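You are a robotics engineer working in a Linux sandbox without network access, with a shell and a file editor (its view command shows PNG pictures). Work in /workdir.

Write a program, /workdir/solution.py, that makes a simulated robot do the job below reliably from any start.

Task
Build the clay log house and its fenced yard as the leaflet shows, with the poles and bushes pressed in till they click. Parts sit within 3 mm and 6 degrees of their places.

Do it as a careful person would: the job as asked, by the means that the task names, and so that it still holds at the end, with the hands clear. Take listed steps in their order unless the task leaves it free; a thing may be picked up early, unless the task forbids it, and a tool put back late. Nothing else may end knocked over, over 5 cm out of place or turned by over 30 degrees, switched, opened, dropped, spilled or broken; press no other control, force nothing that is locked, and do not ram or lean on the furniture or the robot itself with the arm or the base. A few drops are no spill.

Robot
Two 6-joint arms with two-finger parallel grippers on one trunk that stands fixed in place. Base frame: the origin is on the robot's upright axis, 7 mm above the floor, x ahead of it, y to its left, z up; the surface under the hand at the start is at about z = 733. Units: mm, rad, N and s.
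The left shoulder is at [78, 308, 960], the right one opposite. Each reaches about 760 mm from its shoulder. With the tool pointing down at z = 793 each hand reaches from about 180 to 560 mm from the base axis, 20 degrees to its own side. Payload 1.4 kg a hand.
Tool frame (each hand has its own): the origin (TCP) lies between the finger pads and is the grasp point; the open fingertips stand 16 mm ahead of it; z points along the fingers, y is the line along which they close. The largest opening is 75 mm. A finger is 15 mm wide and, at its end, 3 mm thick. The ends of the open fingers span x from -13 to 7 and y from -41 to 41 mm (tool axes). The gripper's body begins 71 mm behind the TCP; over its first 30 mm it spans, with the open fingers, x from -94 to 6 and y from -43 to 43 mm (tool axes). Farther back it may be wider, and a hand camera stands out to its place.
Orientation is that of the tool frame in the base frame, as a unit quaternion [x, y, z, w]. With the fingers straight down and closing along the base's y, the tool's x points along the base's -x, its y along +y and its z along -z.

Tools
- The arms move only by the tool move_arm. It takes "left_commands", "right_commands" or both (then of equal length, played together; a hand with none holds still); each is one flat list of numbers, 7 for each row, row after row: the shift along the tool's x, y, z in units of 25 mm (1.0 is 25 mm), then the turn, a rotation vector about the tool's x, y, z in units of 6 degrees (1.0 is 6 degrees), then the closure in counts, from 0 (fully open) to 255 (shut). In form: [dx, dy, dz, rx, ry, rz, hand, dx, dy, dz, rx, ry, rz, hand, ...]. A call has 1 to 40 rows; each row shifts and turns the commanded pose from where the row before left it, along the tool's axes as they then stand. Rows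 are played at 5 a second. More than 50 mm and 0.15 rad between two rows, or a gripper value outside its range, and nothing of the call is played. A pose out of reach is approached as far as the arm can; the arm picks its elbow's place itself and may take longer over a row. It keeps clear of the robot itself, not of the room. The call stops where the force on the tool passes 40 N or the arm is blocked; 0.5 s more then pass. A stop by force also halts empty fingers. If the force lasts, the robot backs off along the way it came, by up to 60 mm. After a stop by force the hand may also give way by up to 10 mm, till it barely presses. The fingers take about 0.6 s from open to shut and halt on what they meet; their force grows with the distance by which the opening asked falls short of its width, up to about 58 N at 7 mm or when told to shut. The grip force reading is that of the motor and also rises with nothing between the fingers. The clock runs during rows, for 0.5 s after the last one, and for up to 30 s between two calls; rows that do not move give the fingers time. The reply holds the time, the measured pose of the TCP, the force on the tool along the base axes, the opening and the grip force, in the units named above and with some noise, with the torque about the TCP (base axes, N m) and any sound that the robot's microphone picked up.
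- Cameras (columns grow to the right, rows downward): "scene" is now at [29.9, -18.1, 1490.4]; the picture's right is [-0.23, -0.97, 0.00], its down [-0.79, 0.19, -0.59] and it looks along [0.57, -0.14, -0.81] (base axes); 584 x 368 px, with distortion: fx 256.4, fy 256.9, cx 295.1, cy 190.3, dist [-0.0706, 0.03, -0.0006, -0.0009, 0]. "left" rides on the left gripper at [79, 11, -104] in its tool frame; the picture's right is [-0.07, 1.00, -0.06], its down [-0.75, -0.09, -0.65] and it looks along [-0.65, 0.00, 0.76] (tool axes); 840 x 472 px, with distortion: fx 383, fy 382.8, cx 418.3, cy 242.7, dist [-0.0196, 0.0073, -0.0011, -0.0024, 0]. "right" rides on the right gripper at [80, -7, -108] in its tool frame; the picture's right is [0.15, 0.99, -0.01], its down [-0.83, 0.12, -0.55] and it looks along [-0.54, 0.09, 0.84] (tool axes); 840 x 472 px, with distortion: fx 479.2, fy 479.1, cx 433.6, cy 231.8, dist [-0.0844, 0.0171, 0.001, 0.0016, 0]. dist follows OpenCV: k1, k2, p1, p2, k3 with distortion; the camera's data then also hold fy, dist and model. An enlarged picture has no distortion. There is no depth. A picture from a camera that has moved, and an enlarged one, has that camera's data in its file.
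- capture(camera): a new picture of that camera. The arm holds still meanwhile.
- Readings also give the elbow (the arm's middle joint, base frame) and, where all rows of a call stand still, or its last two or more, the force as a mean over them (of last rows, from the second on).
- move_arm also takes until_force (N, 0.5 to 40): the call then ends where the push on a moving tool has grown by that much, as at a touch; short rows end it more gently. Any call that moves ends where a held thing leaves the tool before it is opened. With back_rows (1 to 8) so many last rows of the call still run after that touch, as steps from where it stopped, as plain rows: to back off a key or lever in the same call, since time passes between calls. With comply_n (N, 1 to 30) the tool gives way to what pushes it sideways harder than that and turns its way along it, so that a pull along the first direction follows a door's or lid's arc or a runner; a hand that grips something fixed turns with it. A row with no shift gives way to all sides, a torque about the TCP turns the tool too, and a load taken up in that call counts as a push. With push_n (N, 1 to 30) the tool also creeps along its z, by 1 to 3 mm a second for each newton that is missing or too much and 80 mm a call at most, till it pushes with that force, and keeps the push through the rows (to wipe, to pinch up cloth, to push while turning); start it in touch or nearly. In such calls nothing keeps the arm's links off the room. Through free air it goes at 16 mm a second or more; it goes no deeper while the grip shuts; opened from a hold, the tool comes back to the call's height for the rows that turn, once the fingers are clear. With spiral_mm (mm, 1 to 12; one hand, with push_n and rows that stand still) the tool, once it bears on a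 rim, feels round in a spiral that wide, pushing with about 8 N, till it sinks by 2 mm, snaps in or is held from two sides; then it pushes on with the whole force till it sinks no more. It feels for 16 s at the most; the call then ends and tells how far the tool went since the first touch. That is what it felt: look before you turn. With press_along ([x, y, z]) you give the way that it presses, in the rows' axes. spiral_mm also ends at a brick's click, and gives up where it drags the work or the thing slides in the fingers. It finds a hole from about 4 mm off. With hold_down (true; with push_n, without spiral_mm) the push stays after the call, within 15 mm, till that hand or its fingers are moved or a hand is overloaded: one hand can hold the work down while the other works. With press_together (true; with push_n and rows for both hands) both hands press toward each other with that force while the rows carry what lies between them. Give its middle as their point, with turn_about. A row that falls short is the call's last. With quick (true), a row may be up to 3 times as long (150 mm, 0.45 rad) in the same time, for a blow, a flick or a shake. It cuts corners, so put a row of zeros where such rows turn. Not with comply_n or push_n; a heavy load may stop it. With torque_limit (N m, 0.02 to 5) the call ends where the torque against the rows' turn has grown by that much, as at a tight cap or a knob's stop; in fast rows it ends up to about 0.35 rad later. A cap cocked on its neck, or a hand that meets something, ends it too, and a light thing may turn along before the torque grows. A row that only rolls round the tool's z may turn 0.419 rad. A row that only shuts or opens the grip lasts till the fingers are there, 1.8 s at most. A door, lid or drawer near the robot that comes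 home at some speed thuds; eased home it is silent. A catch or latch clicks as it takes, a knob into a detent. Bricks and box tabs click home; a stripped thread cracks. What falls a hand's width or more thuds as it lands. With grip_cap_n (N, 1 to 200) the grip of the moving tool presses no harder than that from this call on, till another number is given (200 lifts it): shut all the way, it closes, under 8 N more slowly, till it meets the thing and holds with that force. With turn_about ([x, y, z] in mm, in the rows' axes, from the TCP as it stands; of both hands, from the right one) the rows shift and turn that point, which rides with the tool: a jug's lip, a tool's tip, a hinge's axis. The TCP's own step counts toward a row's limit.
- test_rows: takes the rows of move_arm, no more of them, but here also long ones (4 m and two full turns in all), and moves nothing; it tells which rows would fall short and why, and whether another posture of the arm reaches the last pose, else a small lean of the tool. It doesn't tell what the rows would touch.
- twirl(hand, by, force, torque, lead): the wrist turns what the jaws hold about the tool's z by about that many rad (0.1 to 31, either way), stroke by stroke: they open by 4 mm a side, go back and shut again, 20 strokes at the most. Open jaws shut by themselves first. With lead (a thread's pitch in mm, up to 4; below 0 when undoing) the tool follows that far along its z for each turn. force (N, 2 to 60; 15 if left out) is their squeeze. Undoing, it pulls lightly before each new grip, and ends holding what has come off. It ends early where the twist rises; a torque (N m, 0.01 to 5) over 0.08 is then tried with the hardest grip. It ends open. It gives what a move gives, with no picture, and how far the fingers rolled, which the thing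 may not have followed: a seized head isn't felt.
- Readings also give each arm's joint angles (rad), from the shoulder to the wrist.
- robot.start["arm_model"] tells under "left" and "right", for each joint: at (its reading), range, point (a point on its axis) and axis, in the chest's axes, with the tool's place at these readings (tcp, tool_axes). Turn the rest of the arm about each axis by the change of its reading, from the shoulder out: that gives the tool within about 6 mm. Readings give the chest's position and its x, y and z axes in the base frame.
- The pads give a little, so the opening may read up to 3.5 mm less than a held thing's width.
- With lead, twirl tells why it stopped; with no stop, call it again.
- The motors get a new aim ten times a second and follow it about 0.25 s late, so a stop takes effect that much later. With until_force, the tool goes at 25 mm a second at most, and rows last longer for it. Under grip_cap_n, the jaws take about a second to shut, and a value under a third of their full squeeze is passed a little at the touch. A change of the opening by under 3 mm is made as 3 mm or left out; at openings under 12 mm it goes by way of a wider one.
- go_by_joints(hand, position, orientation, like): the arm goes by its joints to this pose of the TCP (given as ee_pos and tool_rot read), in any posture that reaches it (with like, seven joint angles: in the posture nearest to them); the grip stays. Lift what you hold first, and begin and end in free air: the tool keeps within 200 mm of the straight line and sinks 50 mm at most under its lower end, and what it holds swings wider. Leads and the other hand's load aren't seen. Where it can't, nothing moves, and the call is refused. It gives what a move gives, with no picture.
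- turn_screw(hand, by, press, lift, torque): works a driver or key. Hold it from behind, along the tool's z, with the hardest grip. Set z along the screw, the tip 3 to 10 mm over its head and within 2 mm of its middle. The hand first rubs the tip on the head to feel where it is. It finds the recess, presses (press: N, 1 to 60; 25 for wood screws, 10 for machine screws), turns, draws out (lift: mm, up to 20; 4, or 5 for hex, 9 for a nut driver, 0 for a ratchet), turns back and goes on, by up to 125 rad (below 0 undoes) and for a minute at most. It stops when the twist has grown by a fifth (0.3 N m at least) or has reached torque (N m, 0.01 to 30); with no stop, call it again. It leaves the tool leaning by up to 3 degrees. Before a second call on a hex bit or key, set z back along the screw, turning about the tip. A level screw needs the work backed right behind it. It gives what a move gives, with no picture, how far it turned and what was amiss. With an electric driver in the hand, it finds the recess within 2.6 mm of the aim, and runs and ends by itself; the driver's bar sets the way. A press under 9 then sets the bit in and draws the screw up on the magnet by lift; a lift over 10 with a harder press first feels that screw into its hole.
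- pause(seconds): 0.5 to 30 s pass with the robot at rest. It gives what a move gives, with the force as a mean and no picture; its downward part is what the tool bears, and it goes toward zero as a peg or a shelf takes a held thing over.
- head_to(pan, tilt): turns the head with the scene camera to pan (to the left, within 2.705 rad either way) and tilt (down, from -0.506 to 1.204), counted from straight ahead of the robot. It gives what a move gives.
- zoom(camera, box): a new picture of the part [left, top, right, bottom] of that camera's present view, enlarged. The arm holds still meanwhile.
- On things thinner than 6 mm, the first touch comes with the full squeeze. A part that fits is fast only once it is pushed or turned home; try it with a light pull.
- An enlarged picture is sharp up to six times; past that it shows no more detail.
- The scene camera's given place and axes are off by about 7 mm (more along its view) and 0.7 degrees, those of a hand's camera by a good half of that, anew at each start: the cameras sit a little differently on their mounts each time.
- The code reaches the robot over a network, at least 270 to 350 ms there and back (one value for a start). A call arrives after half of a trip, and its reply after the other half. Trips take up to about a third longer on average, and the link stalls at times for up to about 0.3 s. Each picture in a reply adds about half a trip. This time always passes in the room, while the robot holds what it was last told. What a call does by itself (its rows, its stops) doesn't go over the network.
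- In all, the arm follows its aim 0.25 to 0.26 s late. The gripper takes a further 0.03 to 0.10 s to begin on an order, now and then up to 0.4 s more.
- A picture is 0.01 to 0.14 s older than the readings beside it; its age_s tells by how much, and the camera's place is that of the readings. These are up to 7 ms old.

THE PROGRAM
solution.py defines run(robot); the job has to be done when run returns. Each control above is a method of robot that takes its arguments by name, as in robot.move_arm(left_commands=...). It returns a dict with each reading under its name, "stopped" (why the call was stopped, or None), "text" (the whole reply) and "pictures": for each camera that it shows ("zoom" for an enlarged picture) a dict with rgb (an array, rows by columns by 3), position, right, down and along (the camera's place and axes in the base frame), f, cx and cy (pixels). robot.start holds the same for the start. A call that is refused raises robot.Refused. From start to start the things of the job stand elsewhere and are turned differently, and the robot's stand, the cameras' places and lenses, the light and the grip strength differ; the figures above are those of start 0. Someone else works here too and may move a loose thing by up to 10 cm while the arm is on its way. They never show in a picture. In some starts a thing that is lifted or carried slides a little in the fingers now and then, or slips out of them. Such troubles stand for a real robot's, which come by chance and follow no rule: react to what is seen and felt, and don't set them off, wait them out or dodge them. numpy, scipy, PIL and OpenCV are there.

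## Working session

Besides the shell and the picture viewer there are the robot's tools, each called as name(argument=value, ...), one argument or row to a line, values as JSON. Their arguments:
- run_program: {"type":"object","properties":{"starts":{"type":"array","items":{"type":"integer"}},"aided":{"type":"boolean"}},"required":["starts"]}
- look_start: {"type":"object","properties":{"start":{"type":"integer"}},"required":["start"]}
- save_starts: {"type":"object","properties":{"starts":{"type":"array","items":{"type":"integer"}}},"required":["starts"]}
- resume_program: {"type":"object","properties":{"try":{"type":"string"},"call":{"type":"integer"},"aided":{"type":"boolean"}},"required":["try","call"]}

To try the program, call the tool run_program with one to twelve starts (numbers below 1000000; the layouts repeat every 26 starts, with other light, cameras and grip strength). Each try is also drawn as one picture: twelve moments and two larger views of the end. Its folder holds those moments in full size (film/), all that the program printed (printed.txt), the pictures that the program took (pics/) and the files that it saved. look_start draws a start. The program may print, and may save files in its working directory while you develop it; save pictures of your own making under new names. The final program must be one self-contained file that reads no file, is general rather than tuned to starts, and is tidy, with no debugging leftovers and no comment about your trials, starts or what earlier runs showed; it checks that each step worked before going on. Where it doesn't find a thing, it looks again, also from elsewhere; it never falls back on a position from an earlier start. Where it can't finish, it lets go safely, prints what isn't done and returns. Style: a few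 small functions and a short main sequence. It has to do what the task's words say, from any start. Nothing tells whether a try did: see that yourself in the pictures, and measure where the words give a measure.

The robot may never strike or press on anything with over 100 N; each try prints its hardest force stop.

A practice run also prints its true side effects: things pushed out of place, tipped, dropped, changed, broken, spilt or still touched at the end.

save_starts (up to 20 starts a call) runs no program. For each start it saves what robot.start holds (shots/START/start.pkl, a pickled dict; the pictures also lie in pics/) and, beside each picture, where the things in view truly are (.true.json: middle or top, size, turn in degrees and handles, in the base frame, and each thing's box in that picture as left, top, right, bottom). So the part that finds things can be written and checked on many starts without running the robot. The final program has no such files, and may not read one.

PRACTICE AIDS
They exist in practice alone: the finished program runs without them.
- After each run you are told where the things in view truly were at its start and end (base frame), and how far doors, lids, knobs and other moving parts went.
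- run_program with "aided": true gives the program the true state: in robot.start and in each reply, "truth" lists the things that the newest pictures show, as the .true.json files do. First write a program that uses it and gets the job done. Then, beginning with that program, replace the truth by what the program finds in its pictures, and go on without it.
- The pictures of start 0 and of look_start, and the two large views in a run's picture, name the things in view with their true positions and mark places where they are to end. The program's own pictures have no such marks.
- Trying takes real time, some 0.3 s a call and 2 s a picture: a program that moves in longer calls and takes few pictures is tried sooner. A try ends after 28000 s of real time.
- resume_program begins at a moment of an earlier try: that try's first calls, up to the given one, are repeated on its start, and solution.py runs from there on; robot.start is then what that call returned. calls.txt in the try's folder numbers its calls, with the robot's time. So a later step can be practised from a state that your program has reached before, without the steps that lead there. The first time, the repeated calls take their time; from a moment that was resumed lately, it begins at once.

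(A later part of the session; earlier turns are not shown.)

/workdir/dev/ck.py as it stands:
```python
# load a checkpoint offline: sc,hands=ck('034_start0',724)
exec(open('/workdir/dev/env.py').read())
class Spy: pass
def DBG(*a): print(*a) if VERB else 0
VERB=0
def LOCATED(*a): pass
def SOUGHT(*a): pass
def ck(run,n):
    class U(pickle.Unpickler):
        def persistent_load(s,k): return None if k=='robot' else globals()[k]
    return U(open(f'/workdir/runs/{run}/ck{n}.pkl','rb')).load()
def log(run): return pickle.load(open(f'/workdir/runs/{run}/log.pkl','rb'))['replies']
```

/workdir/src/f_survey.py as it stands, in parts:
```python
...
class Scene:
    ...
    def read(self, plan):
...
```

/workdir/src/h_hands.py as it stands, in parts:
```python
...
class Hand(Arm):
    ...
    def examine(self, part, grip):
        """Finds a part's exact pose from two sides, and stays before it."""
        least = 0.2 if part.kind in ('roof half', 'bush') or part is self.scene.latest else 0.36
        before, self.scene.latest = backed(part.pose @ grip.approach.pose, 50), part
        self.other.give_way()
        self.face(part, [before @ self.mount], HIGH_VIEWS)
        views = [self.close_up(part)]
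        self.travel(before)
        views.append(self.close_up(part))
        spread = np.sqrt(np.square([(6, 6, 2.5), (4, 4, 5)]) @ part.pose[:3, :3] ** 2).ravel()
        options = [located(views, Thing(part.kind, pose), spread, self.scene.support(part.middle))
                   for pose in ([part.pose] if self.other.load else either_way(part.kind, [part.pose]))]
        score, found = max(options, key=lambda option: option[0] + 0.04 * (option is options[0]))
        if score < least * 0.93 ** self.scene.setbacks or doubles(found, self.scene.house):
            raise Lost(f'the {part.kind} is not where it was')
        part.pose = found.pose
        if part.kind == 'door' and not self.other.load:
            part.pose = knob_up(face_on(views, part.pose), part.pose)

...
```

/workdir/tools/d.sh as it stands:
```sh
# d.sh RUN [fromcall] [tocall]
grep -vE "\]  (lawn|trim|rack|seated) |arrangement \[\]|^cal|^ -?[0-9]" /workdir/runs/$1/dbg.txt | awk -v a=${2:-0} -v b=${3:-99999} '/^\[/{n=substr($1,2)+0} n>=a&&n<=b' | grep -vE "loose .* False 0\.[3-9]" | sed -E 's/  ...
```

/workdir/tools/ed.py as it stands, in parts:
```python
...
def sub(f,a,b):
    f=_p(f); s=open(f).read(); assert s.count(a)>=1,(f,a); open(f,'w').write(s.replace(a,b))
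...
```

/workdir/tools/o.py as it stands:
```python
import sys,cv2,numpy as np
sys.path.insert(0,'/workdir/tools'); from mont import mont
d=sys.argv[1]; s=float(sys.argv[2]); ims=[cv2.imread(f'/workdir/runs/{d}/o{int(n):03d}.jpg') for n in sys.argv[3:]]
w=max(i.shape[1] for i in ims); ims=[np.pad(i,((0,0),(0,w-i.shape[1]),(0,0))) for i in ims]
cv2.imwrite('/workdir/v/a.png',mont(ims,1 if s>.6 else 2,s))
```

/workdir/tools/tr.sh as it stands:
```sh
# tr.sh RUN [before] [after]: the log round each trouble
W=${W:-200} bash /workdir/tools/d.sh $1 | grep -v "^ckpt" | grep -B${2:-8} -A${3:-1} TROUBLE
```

```bash
cd /workdir && cat src/e_arm.py
```

```text
# ---------------------------------------------------------------- the arms

UPPER_ARM, FOREARM, FOREARM_BEND, WRIST = 264, 252.24, 0.2402, 74
HAND, CAMERA = shift(44, 0, 166.3), (85, 0, -115)
JOINT_LOW = np.array([-2.58, -1.53, 0.3, -1.53, 0.04, -2.05])
JOINT_HIGH = np.array([3.0, 2.05, 3.05, 1.53, 3.1, 2.05])
STIFFNESS = np.array([80e3, 80e3, 80e3, 10e3, 10e3, 10e3])  # N mm / rad
LAG = np.array([0.005, 0.013, 0.006, 0.006, 0.010, 0.007])  # by which friction holds the joints back
RUN_UP = np.array([0.012, 0, 0.012, 0.025, 0.025, 0.025])  # which gets them all moving
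PLAY = np.array([0.0015, 0.004, 0.002, 0.008, 0.008, 0.005])  # within which it is of no use to correct them


class Arm:
    """One arm with its gripper and camera. Poses and angles are the true ones unless they are called read."""

    def __init__(self, robot, name):
        self.robot, self.name = robot, name
        self.side = 1 if name == 'right' else -1
        self.shoulder = self.read_shoulder = np.array([60, -300 * self.side, 960.0])
        self.offsets = np.zeros(6)
        self.opening, self.clicks = 75, 0
        self.note(robot.start)
        self.command = self.read
        camera = as_view(robot.start['pictures'][name])
        self.lens = camera.lens
        self.mount = self.read_mount = inv(self.read) @ camera.pose

    def links(self, angles):
        """The shoulder, the elbow and the two wrist joints."""
        slopes = np.cumsum(angles[1:4]) - [0, FOREARM_BEND, 0]
        steps = np.c_[np.sin(slopes), np.zeros(3), np.cos(slopes)] * [[UPPER_ARM], [FOREARM], [WRIST]]
        swing = turn('z', np.degrees(self.side * angles[0]))
        return self.shoulder + apply(swing, np.cumsum([(20, 0, 0), *steps], 0))

    def forward(self, angles):
        swing, *pitches, lean, roll = np.degrees(angles)
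        wrist = shift(*self.links(angles)[-1]) @ turn('z', self.side * swing) @ turn('y', sum(pitches))
        return wrist @ turn('x', self.side * (lean - 90)) @ turn('z', self.side * roll) @ HAND

    def inverse(self, pose):
        """The joint angles for a pose; one that is too far off is drawn in at its height."""
        x, y, z = apply(pose, -HAND[:3, 3]) - self.shoulder
        axes = turn('z', -heading((x, y))) @ pose
        pitch = np.arctan2(axes[0, 2], axes[2, 2]) % (2 * np.pi)
        up = np.clip(z - WRIST * np.cos(pitch), -500, 500)
        out = min(np.hypot(x, y) - 20 - WRIST * np.sin(pitch), np.sqrt(513 ** 2 - up ** 2))
        bend = np.arccos(max((out ** 2 + up ** 2 - UPPER_ARM ** 2 - FOREARM ** 2) / (2 * UPPER_ARM * FOREARM), -1))
        upper = np.arctan2(out, up) - np.arctan2(FOREARM * np.sin(bend), UPPER_ARM + FOREARM * np.cos(bend))
        lean, roll = -np.arcsin(np.clip(axes[1, 2], -1, 1)), np.arctan2(axes[1, 0], axes[1, 1])
        return np.array([self.side * np.arctan2(y, x), upper, bend + FOREARM_BEND,
                         pitch - upper - bend - FOREARM_BEND, np.pi / 2 + self.side * lean, self.side * roll])

    def camera_room(self, angles):
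        """How far the camera stays from the upper arm."""
        upper_arm = np.linspace(*self.links(angles)[:2], 9)
        return norm(upper_arm - apply(self.forward(angles), CAMERA), axis=1).min() - 85

    def slack(self, pose):
        """How many mm a pose lies within the arm's reach; a joint's limit counts like a lever of 200 mm."""
        angles = self.inverse(pose)
        links = self.links(angles)
        stretch = 506 - norm(links[2] - links[0]) - norm(links[3] - apply(pose, -HAND[:3, 3]))
        least = min(stretch, 200 * (np.minimum(angles - JOINT_LOW, JOINT_HIGH - angles).min() - 0.08))
        return least if least < 0 else min(least, self.camera_room(angles))

    def jacobian(self, angles, held=np.eye(4)):
        """How a pose that rides with the tool is nudged by each joint."""
        here = self.forward(angles) @ held
        return np.array([difference(self.forward(angles + step) @ held, here) for step in 1e-5 * np.eye(6)]).T / 1e-5

    def adjust(self, errors):
        """Takes on the errors of the six joints (degrees), of the camera's mount (a twist) and of the shoulder."""
        self.offsets, self.mount = np.radians(errors[:6]), self.read_mount @ twist(errors[6:12])
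        change = self.read_shoulder + errors[12:] - self.shoulder
        self.shoulder = self.shoulder + change
        self.read, self.command = shift(*change) @ self.read, shift(*change) @ self.command

    def note(self, reply):
        self.reply = reply
        self.clicks += 'snap' in reply.get('text', '')
        self.read = self.forward(np.delete(reply[self.name + '_joint angles'], 2))
        self.read[:3, 3] = reply[self.name + '_ee_pos'] + self.shoulder - self.read_shoulder
        self.width = reply[self.name + '_grip_width']

    @property
    def angles(self):
        return self.inverse(self.read) + self.offsets

    @property
    def pose(self):
        return self.forward(self.angles)

    @property
    def aim(self):
        """The joint angles last commanded."""
        return self.inverse(self.command) + self.offsets

    def jump(self, angles):
        """Goes quickly by the joints through free air."""
        target = self.forward(angles - self.offsets)
        position = target[:3, 3] - self.shoulder + self.read_shoulder
        try:
            self.note(self.robot.go_by_joints(hand=self.name, position=position.tolist(),
                                              orientation=Rotation.from_matrix(target[:3, :3]).as_quat().tolist(),
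                                              like=np.insert(angles - self.offsets, 2, 0).tolist()))
            self.command = target
        except self.robot.Refused:
            self.play([angles])
        self.heed()

    def heed(self):
        if self.reply['stopped'] or 'out of reach' in self.reply['text']:
            self.command = self.read
            raise Trouble(self.reply['stopped']) if self.reply['stopped'] else Stuck(f'the {self.name} arm falls short')

    def play(self, path, **options):
        """Goes through a list of joint angles, one row each, or more where a step is too long for one."""
        rows = []
        for last, angles in zip([self.aim, *path], path):
            for count in range(2, 200):
                poses = [self.forward(between - self.offsets) for between in np.linspace(last, angles, count)[1:]]
                steps = np.array([untwist(inv(a) @ b) for a, b in zip([self.command, *poses], poses)])
                if norm(steps[:, :3], axis=1).max() < 48 and norm(steps[:, 3:], axis=1).max() < 8.4:
                    break
            rows += [[*step[:3] / 25, *step[3:] / 6, round(255 * (1 - self.opening / 75))] for step in steps]
            self.command = poses[-1]
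        for first in range(0, len(rows), 40):
            commands = {self.name + '_commands': np.ravel(rows[first:first + 40]).tolist()}
            self.note(self.robot.move_arm(**commands, **options))
            self.heed()

    def leading(self, angles):
        """The command that takes the joints to these angles against their friction."""
        way = np.sign(angles - self.angles)
        lead = way * np.clip((self.aim - self.angles) * way, LAG, 3 * LAG)
        return np.where(abs(angles - self.angles) > PLAY, angles + lead, self.aim)

    def straining(self, angles, force):
        """What has to be added to the command for the soft joints to exert a force."""
        return np.array(force) @ self.jacobian(angles, shift(z=12))[:3] / STIFFNESS

    def line(self, start, goal, step, force=(0, 0, 0)):
        """Commands for a straight way, so many mm a row, at whose end the tool exerts a force."""
        change = difference(goal, start)
        shares = np.linspace(0, 1, int(max(norm(change) / step, norm(force) / 5)) + 2)
        path = np.array([self.inverse(nudged(start, change * share)) for share in shares])
        lead = LAG * np.clip(np.diff(path, axis=0) * len(path) / 0.01, -1, 1)
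        return list(path[1:] + lead + np.outer(shares[1:], self.straining(path[-1], force)))

    def slide(self, goal, step=15, force=(0, 0, 0)):
        self.play(self.line(self.pose, goal, step, force))

    def settle(self, goal, within):
        """Corrects the tool's pose till it is within so many mm and degrees."""
        for _ in range(3):
            if (abs(difference(goal, self.pose)) > within).any():
                self.play([self.leading(self.inverse(goal))])

    def stroke(self, goal, length):
        """Comes straight down to a pose, always with the same run-up, so that the joints trail alike each time."""
        path = [self.inverse(shift(z=height) @ goal) for height in np.arange(0, length + 13, 4)[::-1]]
        run_up = RUN_UP * np.sign(path[0] - path[-1] + 1e-3)
        self.jump(path[0] + run_up)
        self.play([path[1] + run_up / 2, *path[3:]])

    def set_jaws(self, opening):
        """Takes the strain off the arm, then moves the fingers."""
        strain = abs(self.aim - self.angles).max()
        if strain > 0.03 or not self.opening:
            self.play(list(np.linspace(self.aim, self.angles, int(strain / 0.06) + 2)[1:]))
        self.opening = min(opening, 75)
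        self.play([self.aim])

    def haul(self, way, force, most):
        """Drags or pushes something over the table, with the force that it turns out to need, up to the most."""
        start, way = self.pose, np.append(way, 0)
        force = force * unit(way)
        for share in [*np.linspace(0, 1, int(norm(way) / 25) + 2)[1:], 1]:
            goal = shift(*share * way) @ start
            angles = self.inverse(goal)
            self.play(list(np.linspace(self.aim, angles + self.straining(angles, force), 5)[1:]))
            force = np.clip(force + 0.12 * difference(goal, self.pose)[:3], -most, most)

    def look(self, point, radius):
        """A new picture that shows so many mm round a point."""
        whole = View(None, self.lens, self.pose @ self.mount)
        view = enlarge(self.robot, self.name, whole, point, self.lens[1, 2] / radius / whole.scale(point))
        self.read = shift(*self.shoulder - self.read_shoulder) @ view.pose @ inv(self.read_mount)
        view.pose = self.pose @ self.mount
        return view

    def gazing(self, point, distance, bearing, dip, roll=0):
        """The tool's pose from which the camera sees a point beyond the fingers, along a bearing and downward."""
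        camera = shift(*point) @ turn('z', bearing - 90) @ turn('x', -90 - dip) @ shift(z=-distance)
        return camera @ turn('z', 180 + roll) @ turn('x', -10) @ inv(self.mount)

    @property
    def parked(self):
        return shift(330, self.shoulder[1], 1190) @ turn('y', -48) @ DOWN

    def rise(self):
        self.jump(self.inverse(self.parked))


# ---------------------------------------------------------------- calibration

FINGERTIPS = np.array([(6.3, -39, 15.7), (6.3, 39, 15.7)])


def fingertip_rays(views, tool):
    """The directions, in the camera's axes, of the tips of the open fingers, which alone are dull in all views."""
    light = np.max([blur(2.0 * view.rgb.max(2) - view.rgb.min(2), 1) for view in views], 0)
    view, rays = views[-1], []
    for tip, flank in zip(view.project(apply(tool, FINGERTIPS)), view.project(apply(tool, FINGERTIPS - (6, 0, 10)))):
        along = unit(tip - flank)
        offset = np.dstack(np.mgrid[:light.shape[0], :light.shape[1]][::-1]) - tip
        near = norm(offset, axis=2) < 0.17 * view.lens[0, 0]
        dark = near & (light < np.percentile(light[near], (2, 50)) @ (0.6, 0.4))
        labels = cv2.connectedComponents(dark.astype(np.uint8))[1]
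        finger = offset[labels == np.bincount(labels[dark]).argmax()]
        front = (finger @ along).max()
        end = finger[finger @ along > front - 0.005 * view.lens[0, 0]].mean(0)
        rays.append(view.ray(tip + end + along * (front - end @ along)) @ view.pose[:3, :3])
    return np.array(rays)


def varied_postures(arm, point, count):
    """Postures, as unlike as may be, in which the arm looks at a point from high over the table's middle."""
    postures = []
    for x, y, z, roll in product((170, 250, 330, 410), (-30, 50, 130, 210, 290), (1000, 1070, 1140), (-60, -20, 20, 60)):
        sight = point - (x, -arm.side * y, z)
        dip = np.degrees(np.arcsin(-unit(sight)[2]))
        pose = arm.gazing(point, norm(sight), heading(sight), dip, roll)
        angles = arm.inverse(pose)
        if dip > 35 and pose[2, 3] > 910 and arm.slack(pose) > 5 and abs(arm.links(angles)[:, 1]).max() < 340:
            postures.append(angles)
    chosen = [arm.aim]
    for _ in range(count):
        chosen.append(max(postures, key=lambda angles: norm((angles - chosen) * (2, 2, 1, 1, 1, 0.4), axis=1).min()))
    return sorted(chosen[1:], key=lambda angles: angles[5])


def sightings(arm, lawn):
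    """Joint readings, each with the lawn's pose in the camera's frame, and the directions of the fingertips."""
    found, tips = [], []
    arm.adjust(np.zeros(15))
    for number, angles in enumerate(varied_postures(arm, lawn.pose[:3, 3], 9)):
        arm.jump(angles)
        view = arm.look(lawn.pose[:3, 3], 140)
        seen = lawn.seen_in(view)
        if seen is not None:
            found.append((arm.angles, inv(view.pose) @ seen))
        if number % 3 == 2:
            tips.append(arm.look(apply(arm.pose, FINGERTIPS.mean(0)), 38))
    if len(found) < 4:
        raise Trouble(f'the {arm.name} camera does not make out the lawn')
    rays = fingertip_rays(tips, arm.pose)
    arm.rise()
    return found, rays


def calibrate(arms, head, lawn):
    """Finds the errors of the joints' readings and of the cameras' places, with the lawn's true pose."""
    data = [sightings(arm, lawn) for arm in arms]
    by_head, level = lawn.pose, upright(lawn.pose)
    seen = lawn.seen_in(head.look(by_head[:3, 3], 5.5))
    if seen is None or norm(difference(seen, by_head)) > 3:
        raise Lost('the lawn has moved')

    def misfits(values):
        lawn.pose = level @ shift(*values[30:33]) @ turn('z', values[33])
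        out = [values[30:] / (10, 10, 10, 0.8)]
        for arm, (found, rays), errors in zip(arms, data, values[:30].reshape(2, 15)):
            arm.adjust(errors)
            out.append(errors / np.repeat((3, 6, 0.3, 8, 1.5), (6, 3, 3, 2, 1)))
            out.append((unit(apply(inv(arm.mount), FINGERTIPS)) - rays).ravel() / 0.002)
            out += [difference(arm.forward(angles + arm.offsets), lawn.pose @ inv(arm.mount @ seen))
                    / np.repeat((1, 0.2), 3) for angles, seen in found]
        return np.concatenate(out)

    rough = least_squares(misfits, np.zeros(34), loss='soft_l1', f_scale=3, ftol=1e-3).x
    misfits(least_squares(misfits, rough, loss='cauchy', f_scale=3, ftol=1e-4).x)
    head.correction = lawn.pose @ inv(by_head)
```

```bash
cd /workdir && cat tools/ed.py; python3 - <<'E'
exec(open('tools/ed.py').read())
sub('h_hands',"least = 0.2 if part.kind in ('roof half', 'bush') or part is self.scene.latest else 0.36","least = 0.2 if part is self.scene.latest else {'bush': 0.2, 'roof half': 0.3}.get(part.kind, 0.36)")
E
bash tools/tr.sh 057_start46 10 6
```

```text
def _p(f): return '/workdir/'+f if '/' in f else f'/workdir/src/{f}.py'
def sub(f,a,b):
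    f=_p(f); s=open(f).read(); assert s.count(a)>=1,(f,a); open(f,'w').write(s.replace(a,b))
def cut(f,a,b,new):
    f=_p(f); s=open(f).read(); i=s.index(a); j=s.index(b,i+1) if b else len(s); open(f,'w').write(s[:i]+new+s[j:])
[372] fetched long fence right 0.14
[378] located #27 long fence 0.58 [-1 0 0.8 -0.2 0.1 0.2] 0.58 0.58 0.58 0.58 
[382] landed [-1.9 -0.7 -0.7 -0.2 0.3 -0.1] [-0.1, 0.1, 3.9]
[383] probed [-1.5 -0.6 6.9 -0.1 0.3 -0 ] [1.9, 3.2, 8.7]
[386] landed [-0 -0.5 -7.9 0 0 0.1] [-1.6, 1.0, 1.0]
[387] pushed 5 [0.3 -0.4 -0.3 0.1 0.1 0.1] [0.3, 0.5, 5.2] []
[393] located #28 long fence 0.58 [-0.3 0.2 0.7 0.6 -0.1 -0 ] 0.59 0.58 0.58 0.58 
[393] SEAT long fence 
[393] ===== long fence
[401] located #29 long fence 0.5 [0.5 -0.5 -2.9 1.5 -0.6 0.9] 0.47 0.51 0.50 0.50 
[408] TROUBLE Trouble('stopped in row 1 (right hand): the force on the tool passed its limit at 42 N (the readings are from after the stop); the commanded pose is now the measured one') heed < play < 
[418] sought #30 long fence 0.54 [529.8 -272.6 743.4 0.1 0.1 107.1] 
[433] loose bush False 0.23 [302.8 -297.9 748.5]
[433] surveyed; missing [] wall [592 2.7]
[437] located #31 long fence 0.58 [0.4 1.6 1.7 0.1 0.4 -0.5] 0.58 0.58 0.58 0.58 
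[446] gripped [-0.8 0.1 -2.1 -0.2 0 0.3] 5.6
[447] fetched long fence right 0.05
```

```bash
cd /workdir && grep TROUBLE runs/057_start46/dbg.txt | cut -c1-700; cat dev/t58.py; python3 dev/t58.py 057_start46 396 412; python3 tools/o.py 057_start46 0.8 29 30
```

```text
[408 608s] TROUBLE Trouble('stopped in row 1 (right hand): the force on the tool passed its limit at 42 N (the readings are from after the stop); the commanded pose is now the measured one') heed < play < set_jaws < grasp < take < fetch < place_part | time_s: 608.0 / left_ee_pos: [341.5, 301.4, 1201.3] / left_tool_rot: [0.032, 0.898, 0.021, 0.438] / left_wrist_force: [0.3, -1.2, 0.5] / left_mean force: [-1.43, -0.59, -3.13] / left_torque: [0.03, 0.03, 0.02] / left_grip_width: 74.4 / left_gripper_force: 0.0 / left_joint angles: [0.021, -0.325, 0.0, 1.377, 1.182, 
exec(open('/workdir/dev/ck.py').read())
run,a,b=sys.argv[1],int(sys.argv[2]),int(sys.argv[3]); L=log(run); off=int(sys.argv[4]) if sys.argv[4:] else 0
for i in range(a-1-off,b-off):
    n,kw,r=L[i]
    if n=='zoom': print(i+1+off,n,kw['camera']); continue
    h=kw.get('hand') or ('left' if 'left_commands' in kw else 'right')
    rows=np.reshape(kw.get(h+'_commands',[]),(-1,7))
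    print(i+1+off,n,h,len(rows),(rows[:,:3].sum(0)*25).round(1),rows[-1:,6],'pos',r[h+'_ee_pos'],'F',r[h+'_wrist_force'],'w',r[h+'_grip_width'],r['stopped'] or '',[l for l in r['text'].split('\n') if 'heard' in l] or '')
396 go_by_joints right 0 [0. 0. 0.] [] pos [505.1, -259.6, 897.7] F [6.8, 0.6, 0.5] w 74.4  
397 go_by_joints right 0 [0. 0. 0.] [] pos [508.5, -259.7, 839.0] F [1.2, -0.1, 1.2] w 74.4  
398 zoom right
399 go_by_joints right 0 [0. 0. 0.] [] pos [549.0, -282.2, 855.2] F [-9.5, -0.7, -1.6] w 74.4  
400 go_by_joints right 0 [0. 0. 0.] [] pos [550.5, -281.5, 826.6] F [3.8, -0.2, -0.2] w 74.4  
401 zoom right
402 go_by_joints right 0 [0. 0. 0.] [] pos [542.0, -282.0, 803.5] F [7.4, 0.6, -0.9] w 74.4  
403 move_arm right 2 [ 1.5 -1.4 20.2] [179.] pos [548.0, -280.3, 794.2] F [1.6, 0.3, 0.1] w 22.0  
404 move_arm right 3 [ 6.8  4.8 36.9] [179.] pos [545.7, -280.1, 764.4] F [3.1, -0.7, 0.5] w 22.0  
405 move_arm right 1 [ 0. -0.  0.] [179.] pos [545.5, -280.5, 764.2] F [-0.5, 1.4, 0.3] w 22.0  
406 move_arm right 1 [ 0. -0.  0.] [179.] pos [545.5, -280.5, 764.2] F [-0.4, -0.5, 1.4] w 22.0  
407 move_arm right 1 [ 0. -0.  0.] [179.] pos [545.5, -280.5, 764.2] F [-1.4, -0.2, 1.1] w 22.0  
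408 move_arm right 1 [ 0. -0.  0.] [255.] pos [547.6, -280.5, 766.6] F [2.4, 0.6, -0.1] w 7.2 stopped in row 1 (right hand): the force on the tool passed its limit at 42 N (the readings are from after the stop); the commanded pose is now the measured one 
409 move_arm right 1 [0. 0. 0.] [255.] pos [547.6, -280.5, 766.5] F [0.4, 0.1, 1.3] w 5.6  
410 move_arm right 1 [0. 0. 0.] [183.] pos [547.6, -280.5, 766.5] F [-0.7, 0.2, -0.1] w 21.6  
411 move_arm right 6 [ -9.1  -3.4 -56.8] [183.] pos [544.6, -281.3, 808.6] F [2.5, 0.6, -2.1] w 21.6  
412 move_arm right 1 [ 2.2  5.5 15.3] [183.] pos [544.1, -280.9, 806.5] F [4.7, -0.1, 0.7] w 21.6  
```

View /workdir/v/a.png

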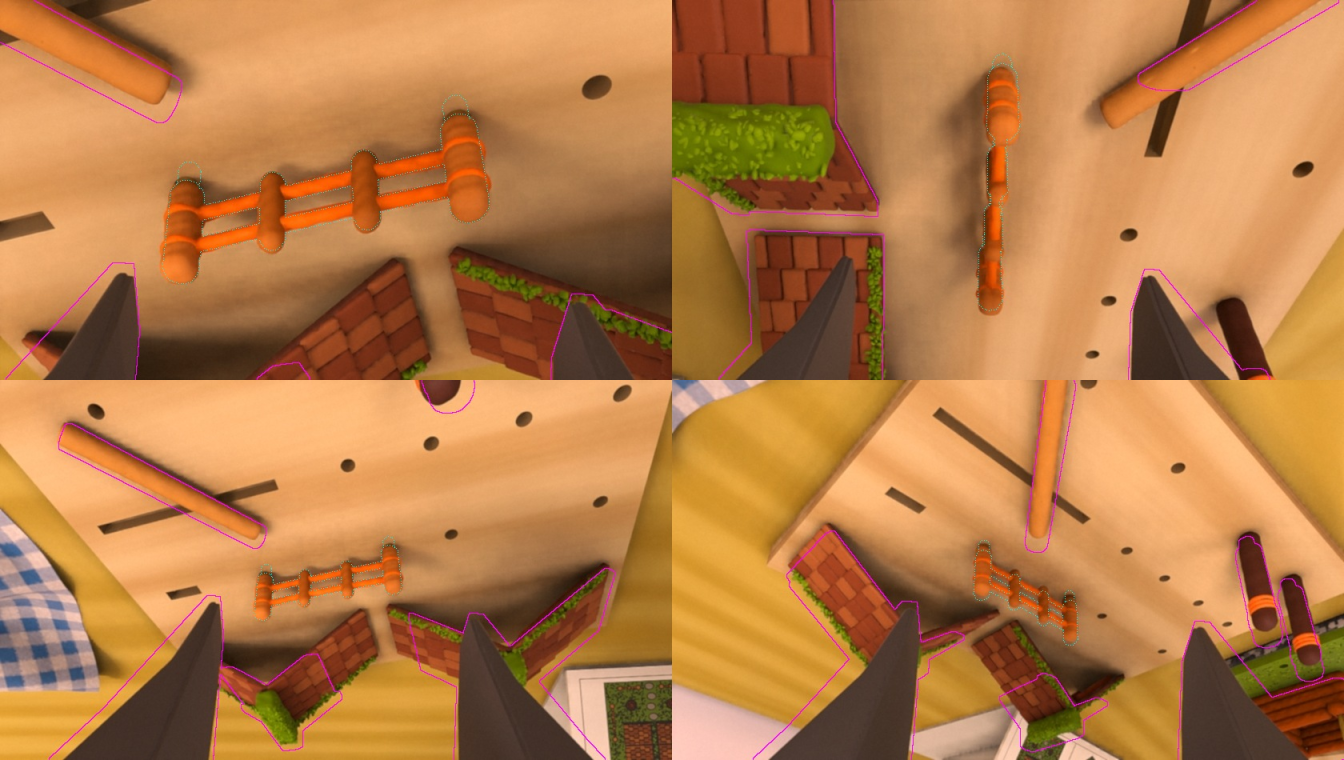

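```bash
cd /workdir && W=150 bash tools/d.sh 057_start48 | grep -v "^ckpt" | awk '/===== bush/{f=1} f' | head -90
```

```text
[423] ===== bush
[429] located #33 bush 0.6 [8.2 -1.1 9.8 -9.4 -99.6 -0 ] 0.50 0.52 
[437] gripped [0.7 0.9 0.1 0 -0.1 0.1] 23.5
[438] fetched bush right 6.05
[451] located #34 bush 0.6 [-4 3.9 -1.4 -35.1 -10.6 0 ] 0.44 0.43 
[455] gripped [-1.4 -0.4 -0.1 -0.1 0.4 -0.1] 21.5
[456] fetched bush right 4.34
[460] located #35 bush 0.6 [1.4 0.1 -0.5 -1.5 0.4 -0 ] 0.33 
[465] landed [-4.9 2.5 -0.9 0.5 0.7 0.5] [-1.2, -0.9, 6.3]
[468] landed [0.6 0.3 -6.6 0.1 0.3 -0.3] [-0.7, 0.7, 3.2]
[469] pushed 10 [-2 0.3 -1.4 0.1 0.4 -0.1] [-3.3, -3.5, 12.7] []
[470] pushed 18 [-3.2 2.8 -2.3 0.3 1 0 ] [0.1, 0.6, 15.6] []
[471] pushed 26 [-7 4.3 -5.9 0.6 1.5 -0 ] [-0.3, -0.7, 21.9] ['heard: snap']
[475] SEAT bush 
[475] ===== bush
[475] TROUBLE Lost('no bush is in sight') next_move < <lambda> < fetch < place_part | 
[490] loose bush False 0.04 [429.9 -202.8 761.4]
[490] loose bush True 0.07 [262.1 -28.2 764.5]
[490] surveyed; missing ['bush'] wall [380 -13.9]
[501] loose bush True 0.08 [308.9 14.8 764 ]
[512] loose bush True 0.25 [309.6 8.3 763.9]
[512] loose bush True 0.2 [679 -478.3 764.7]
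[514] sought #36 bush 0.36 [874.8 -733.7 757.4 2.4 83.1 -2.2] 
[515] TROUBLE Stuck('no bush can be brought to its place') next_move < <lambda> < fetch < place_part | 
[517] sought #37 bush 0 [874.8 -733.7 757.4 2.2 83.1 -2.4] 
[518] sought #38 bush 0 [874.8 -733.7 757.4 2.2 83.1 -2.4] 
[532] loose bush False 0.04 [429.9 -203.1 761.5]
[532] loose bush True 0.07 [262.1 -28.5 764.9]
[532] surveyed; missing ['bush'] wall [380 -13.9]
[543] loose bush True 0.05 [305.5 -31.1 763.9]
[553] loose bush True 0.21 [679.1 -478.5 764.4]
[555] sought #39 bush 0.39 [865.3 -702.4 757 6.4 82.1 -6 ] 
[556] TROUBLE Stuck('no bush can be brought to its place') next_move < <lambda> < fetch < place_part | 
[558] sought #40 bush 0 [865.3 -702.4 757 5.8 82.1 -6.6] 
[559] sought #41 bush 0 [865.3 -702.4 757 5.8 82.1 -6.6] 
[573] loose bush False 0.04 [429.9 -203.3 761.6]
[573] loose bush True 0.07 [262 -28.5 764.8]
[573] surveyed; missing ['bush'] wall [380 -13.9]
[584] loose bush True 0.05 [308.5 -36.1 764.6]
[595] loose bush True 0.18 [678.7 -477.8 764.6]
[597] sought #42 bush 0.35 [859.6 -708.5 771.2 -13.7 135 -3.4] 
[598] TROUBLE Stuck('no bush can be brought to its place') next_move < <lambda> < fetch < place_part | 
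[600] sought #43 bush 0 [859.6 -708.5 771.2 -2.7 135.6 1.1] 
[601] sought #44 bush 0 [859.6 -708.5 771.2 -2.7 135.6 1.1] 
[615] loose bush False 0.04 [429.8 -203.3 761.4]
[615] loose bush True 0.07 [262.1 -28.5 764.6]
[615] surveyed; missing ['bush'] wall [380 -13.9]
[627] loose bush True 0.07 [308.6 14.9 763.9]
[638] loose bush True 0.2 [678.9 -477.8 764.2]
[640] sought #45 bush 0.39 [865.5 -696.9 769.6 125.4 -125 -6.4] 
[641] TROUBLE Stuck('no bush can be brought to its place') next_move < <lambda> < fetch < place_part | 
[643] sought #46 bush 0 [865.5 -696.9 769.6 -178.6 16.7 7.8] 
[644] sought #47 bush 0 [865.5 -696.9 769.6 -178.6 16.7 7.8] 
[658] loose bush False 0.04 [430 -202.9 761.5]
[658] loose bush True 0.07 [262.4 -28.3 764.9]
[658] surveyed; missing ['bush'] wall [380 -13.9]
[669] loose bush True 0.08 [308.9 14.7 764.6]
[680] loose bush True 0.18 [679.1 -477.9 764 ]
[682] sought #48 bush 0.37 [883.3 -732.9 768.9 66.3 160.6 1.4] 
[683] TROUBLE Stuck('no bush can be brought to its place') next_move < <lambda> < fetch < place_part | 
[685] sought #49 bush 0 [883.3 -732.9 768.9 20.8 172.5 -1.1] 
[686] sought #50 bush 0 [883.3 -732.9 768.9 20.8 172.5 -1.1] 
[700] loose bush False 0.04 [429.8 -203.5 761.4]
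[700] loose bush True 0.07 [262.1 -28.4 764.6]
[700] surveyed; missing ['bush'] wall [380 -13.9]
[711] loose bush True 0.07 [308.5 14.9 764.4]
[722] loose bush True 0.2 [681.2 -480.5 763.5]
[724] sought #51 bush 0.35 [880 -725.4 760.4 61.5 107.6 -34.5] 
[725] TROUBLE Stuck('no bush can be brought to its place') next_move < <lambda> < fetch < place_part | 
[727] sought #52 bush 0 [880 -725.4 760.4 60.9 108 -34.8] 
[728] sought #53 bush 0 [880 -725.4 760.4 60.9 108 -34.8] 
[742] loose bush False 0.04 [429.8 -203.3 761.5]
[742] loose bush True 0.07 [262.2 -28.1 764.9]
[742] surveyed; missing ['bush'] wall [380 -13.9]
[753] loose bush True 0.08 [309 14.7 764.2]
[764] loose bush True 0.2 [679.2 -477.7 764.4]
[766] sought #54 bush 0 [680.3 -492.8 751 0 51 0 ] 
[767] sought #55 bush 0 [680.3 -492.8 751 0 51 0 ] 
[772] loose bush True 0.51 [146 -489.6 761.5]
[778] sought #56 bush 0.6 [134.9 -486.5 750.3 19.5 46.6 -9.3] 
[783] located #57 bush 0.6 [-1.1 -0.2 0.9 0.2 0.5 -0 ] 0.45 0.51 
[786] gripped [-0.8 0.1 0.1 0.3 0 -0.1] 22.2
[787] fetched bush right 5.09
[791] located #58 bush 0.6 [0.6 0.9 -0.4 -0.9 -0.2 0 ] 0.48 
[796] landed [0.2 -0.3 -6.9 -0.1 -0 0.4] [-0.1, -0.1, 5.1]
[797] pushed 10 [-0.7 1.3 -0.8 0.3 0.2 -0.2] [-0.6, -0.8, 11.6] []
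[798] pushed 18 [-0.8 1.5 -1.4 0.4 0.3 0.1] [-0.1, 0.1, 15.4] []
[799] pushed 26 [-0.7 2.6 -3.4 0.5 0.6 -0 ] [1.5, 0.3, 20.3] ['heard: snap']
[803] SEAT bush 
[803] ===== pole
```

```bash
cd /workdir && python3 tools/o.py 057_start48 0.8 36 39; cp v/a.png v/b.png; ls runs/057_start48/h*
```

```text
runs/057_start48/h501.jpg
runs/057_start48/h512.jpg
runs/057_start48/h543.jpg
runs/057_start48/h553.jpg
runs/057_start48/h584.jpg
runs/057_start48/h595.jpg
runs/057_start48/h627.jpg
runs/057_start48/h638.jpg
runs/057_start48/h669.jpg
runs/057_start48/h680.jpg
runs/057_start48/h711.jpg
runs/057_start48/h722.jpg
runs/057_start48/h753.jpg
runs/057_start48/h764.jpg
runs/057_start48/h772.jpg
```

View /workdir/v/b.png

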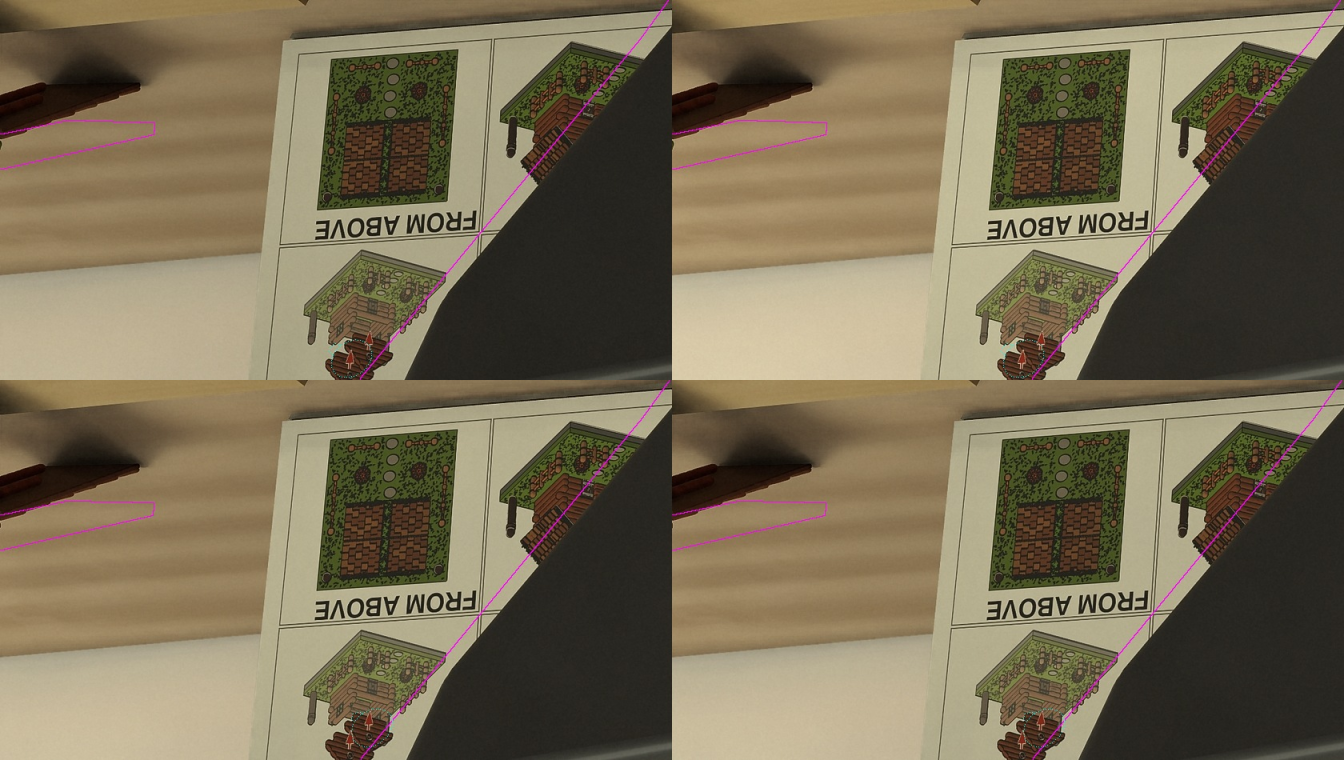

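View /workdir/runs/057_start48/h512.jpg

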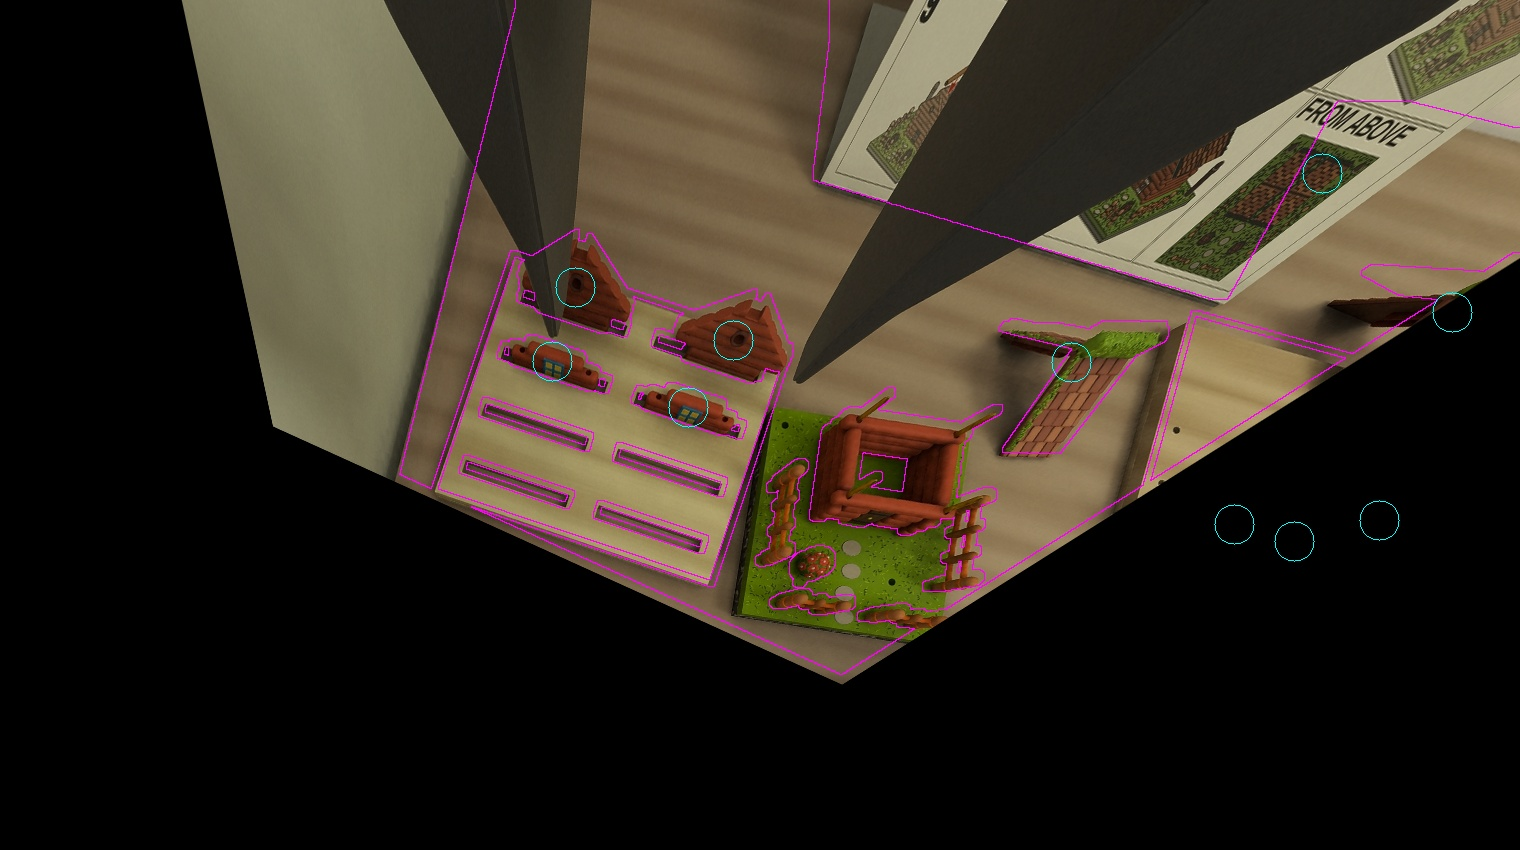

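```bash
cd /workdir && cat src/c_views.py | sed -n 1,135p
```

```text
# ---------------------------------------------------------------- pictures

class View:
    """A picture without distortion, with its lens matrix and its camera's pose."""

    def __init__(self, rgb, lens, pose):
        self.rgb, self.lens, self.pose = rgb, lens, pose
        self.cover = self.grass = None  # what hides the thing sought; the lawn's colour in this picture's light

    @cached_property
    def colours(self):
        """Redness, blueness and, with less weight, brightness; shade changes them little."""
        return np.log(blur(self.rgb, 0.6) + 12) @ np.float32([[1, -1, 0], [0, -0.7, 0.7], [0.15, 0.2, 0.05]]).T

    def mask(self, pieces):
        image = np.zeros(self.rgb.shape[:2], np.uint8)
        for piece in pieces:
            if apply(inv(self.pose), piece)[:, 2].min() > 5:
                cv2.fillConvexPoly(image, cv2.convexHull(self.project(piece).round().astype(np.int32)), 1)
        return image

    def hide(self, pieces):
        """Marks what other things take up of the picture."""
        self.cover = cv2.dilate(self.mask(pieces), np.ones((5, 5)))

    def project(self, points):
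        rays = apply(inv(self.pose), points) @ self.lens.T
        return rays[..., :2] / np.maximum(rays[..., 2:], 5)

    def ray(self, pixels):
        pixels = np.asarray(pixels, float)
        return unit(np.insert(pixels, 2, 1, -1) @ inv(self.lens).T @ self.pose[:3, :3].T)

    def ground(self, point, height):
        """Where the line of sight through a point comes to a height."""
        sight = point - self.pose[:3, 3]
        return point + sight * (height - point[2]) / sight[2]

    def scale(self, point):
        """Pixels to the mm at a point."""
        return self.lens[0, 0] / max(apply(inv(self.pose), point)[2], 20)

    def flat(self, plane, half, step):
        """The picture laid onto a square of a plane, and the map from there to its own pixels."""
        grid = [[step, 0, -half], [0, step, -half], [0, 0, 1]]
        mapping = self.lens @ (inv(self.pose) @ plane)[:3, [0, 1, 3]] @ grid
        size = round(2 * half / step) + 1
        flags = cv2.INTER_LINEAR | cv2.WARP_INVERSE_MAP
        return cv2.warpPerspective(self.rgb, mapping, (size, size), flags=flags), mapping

    def locate(self, points, pixels, guess, level):
        """The pose, near a guess, of a board whose points show at these pixels; it lies about like the pose level."""
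        def misfits(change):
            pose = guess @ twist(change)
            return np.r_[(self.project(apply(pose, points)) - pixels).ravel(), 100 * pose[:3, 2] @ level[:3, :2]]

        return guess @ twist(least_squares(misfits, np.zeros(6), loss='soft_l1').x)


def as_view(picture):
    pose = shift(*picture['position'])
    pose[:3, :3] = Rotation.from_matrix(np.c_[picture['right'], picture['down'], picture['along']]).as_matrix()
    lens = np.array([[picture['f'], 0, picture['cx']], [0, picture['f'], picture['cy']], [0, 0, 1]])
    return View(picture['rgb'], lens, pose)


def enlarge(robot, camera, whole, point, times):
    """A new picture round a point, so many times larger than the camera's whole view."""
    size = np.array(robot.start['pictures'][camera]['rgb'].shape[1::-1])
    half = size / 2 / np.clip(times, 1, 6)
    middle = np.clip(whole.project(point), half, size - half)
    box = np.r_[middle - half, middle + half].round(2).tolist()
    return as_view(robot.zoom(camera=camera, box=box)['pictures']['zoom'])


def blur(image, sigma):
    return cv2.GaussianBlur(image.astype(np.float32), (0, 0), sigma)


def sample(image, pixels, outside=0):
    pixels = np.asarray(pixels, np.float32)
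    values = cv2.remap(image, pixels.reshape(len(pixels), -1, 2), None, cv2.INTER_LINEAR, borderValue=outside)
    return values.reshape(pixels.shape[:-1] + image.shape[2:])


def summit(scores):
    """Column and row of the highest score, to a fraction of a pixel."""
    inner = scores[1:-1, 1:-1]
    row, column = np.add(np.unravel_index(inner.argmax(), inner.shape), 1)
    before, top, after = np.c_[scores[row, column - 1:column + 2], scores[row - 1:row + 2, column]]
    return [column, row] + vertex(before, top, after)


def vertex(before, top, after):
    return np.clip((before - after) / (2 * np.minimum(before - 2 * top + after, -1e-6)), -1, 1)


def through(mapping, pixels):
    return cv2.perspectiveTransform(np.array([pixels], float), mapping)[0]


class Head:
    """The scene camera."""

    def __init__(self, robot, pan):
        self.robot, self.correction = robot, np.eye(4)
        robot.head_to(pan=pan, tilt=1.05)
        self.whole = self.overview()

    def overview(self):
        rows, columns = self.robot.start['pictures']['scene']['rgb'].shape[:2]
        return as_view(self.robot.zoom(camera='scene', box=[0, 0, columns, rows])['pictures']['zoom'])

    def look(self, point, times):
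        view = enlarge(self.robot, 'scene', self.whole, point, times)
        view.pose = self.correction @ view.pose
        return view

    def plan(self, height):
        whole = self.overview()
        whole.pose = self.correction @ whole.pose
        return plan_of(whole, lambda point: self.look(point, 4), height)


def plan_of(whole, look, height, rows=730):
    """The table as if a camera looked straight down on it, at 1 mm a pixel, pieced together from enlarged pictures."""
    x, y, z = whole.pose[:3, 3]
    lens = np.array([[z - height, 0, 800 - y], [0, z - height, 880 - x], [0, 0, 1]])
    plan = View(np.zeros((rows, 1520, 3)), lens, shift(x, y, z) @ turn('z', 90) @ DOWN)
    wide, _ = repaint(whole, plan)
    plan.rgb, best = wide.copy(), 0
    for point in product((270, 500, 720), (-520, -160, 200, 560), [height]):
        if sample(wide, plan.project([point])).any():
            tile, margin = repaint(look(point), plan)
```

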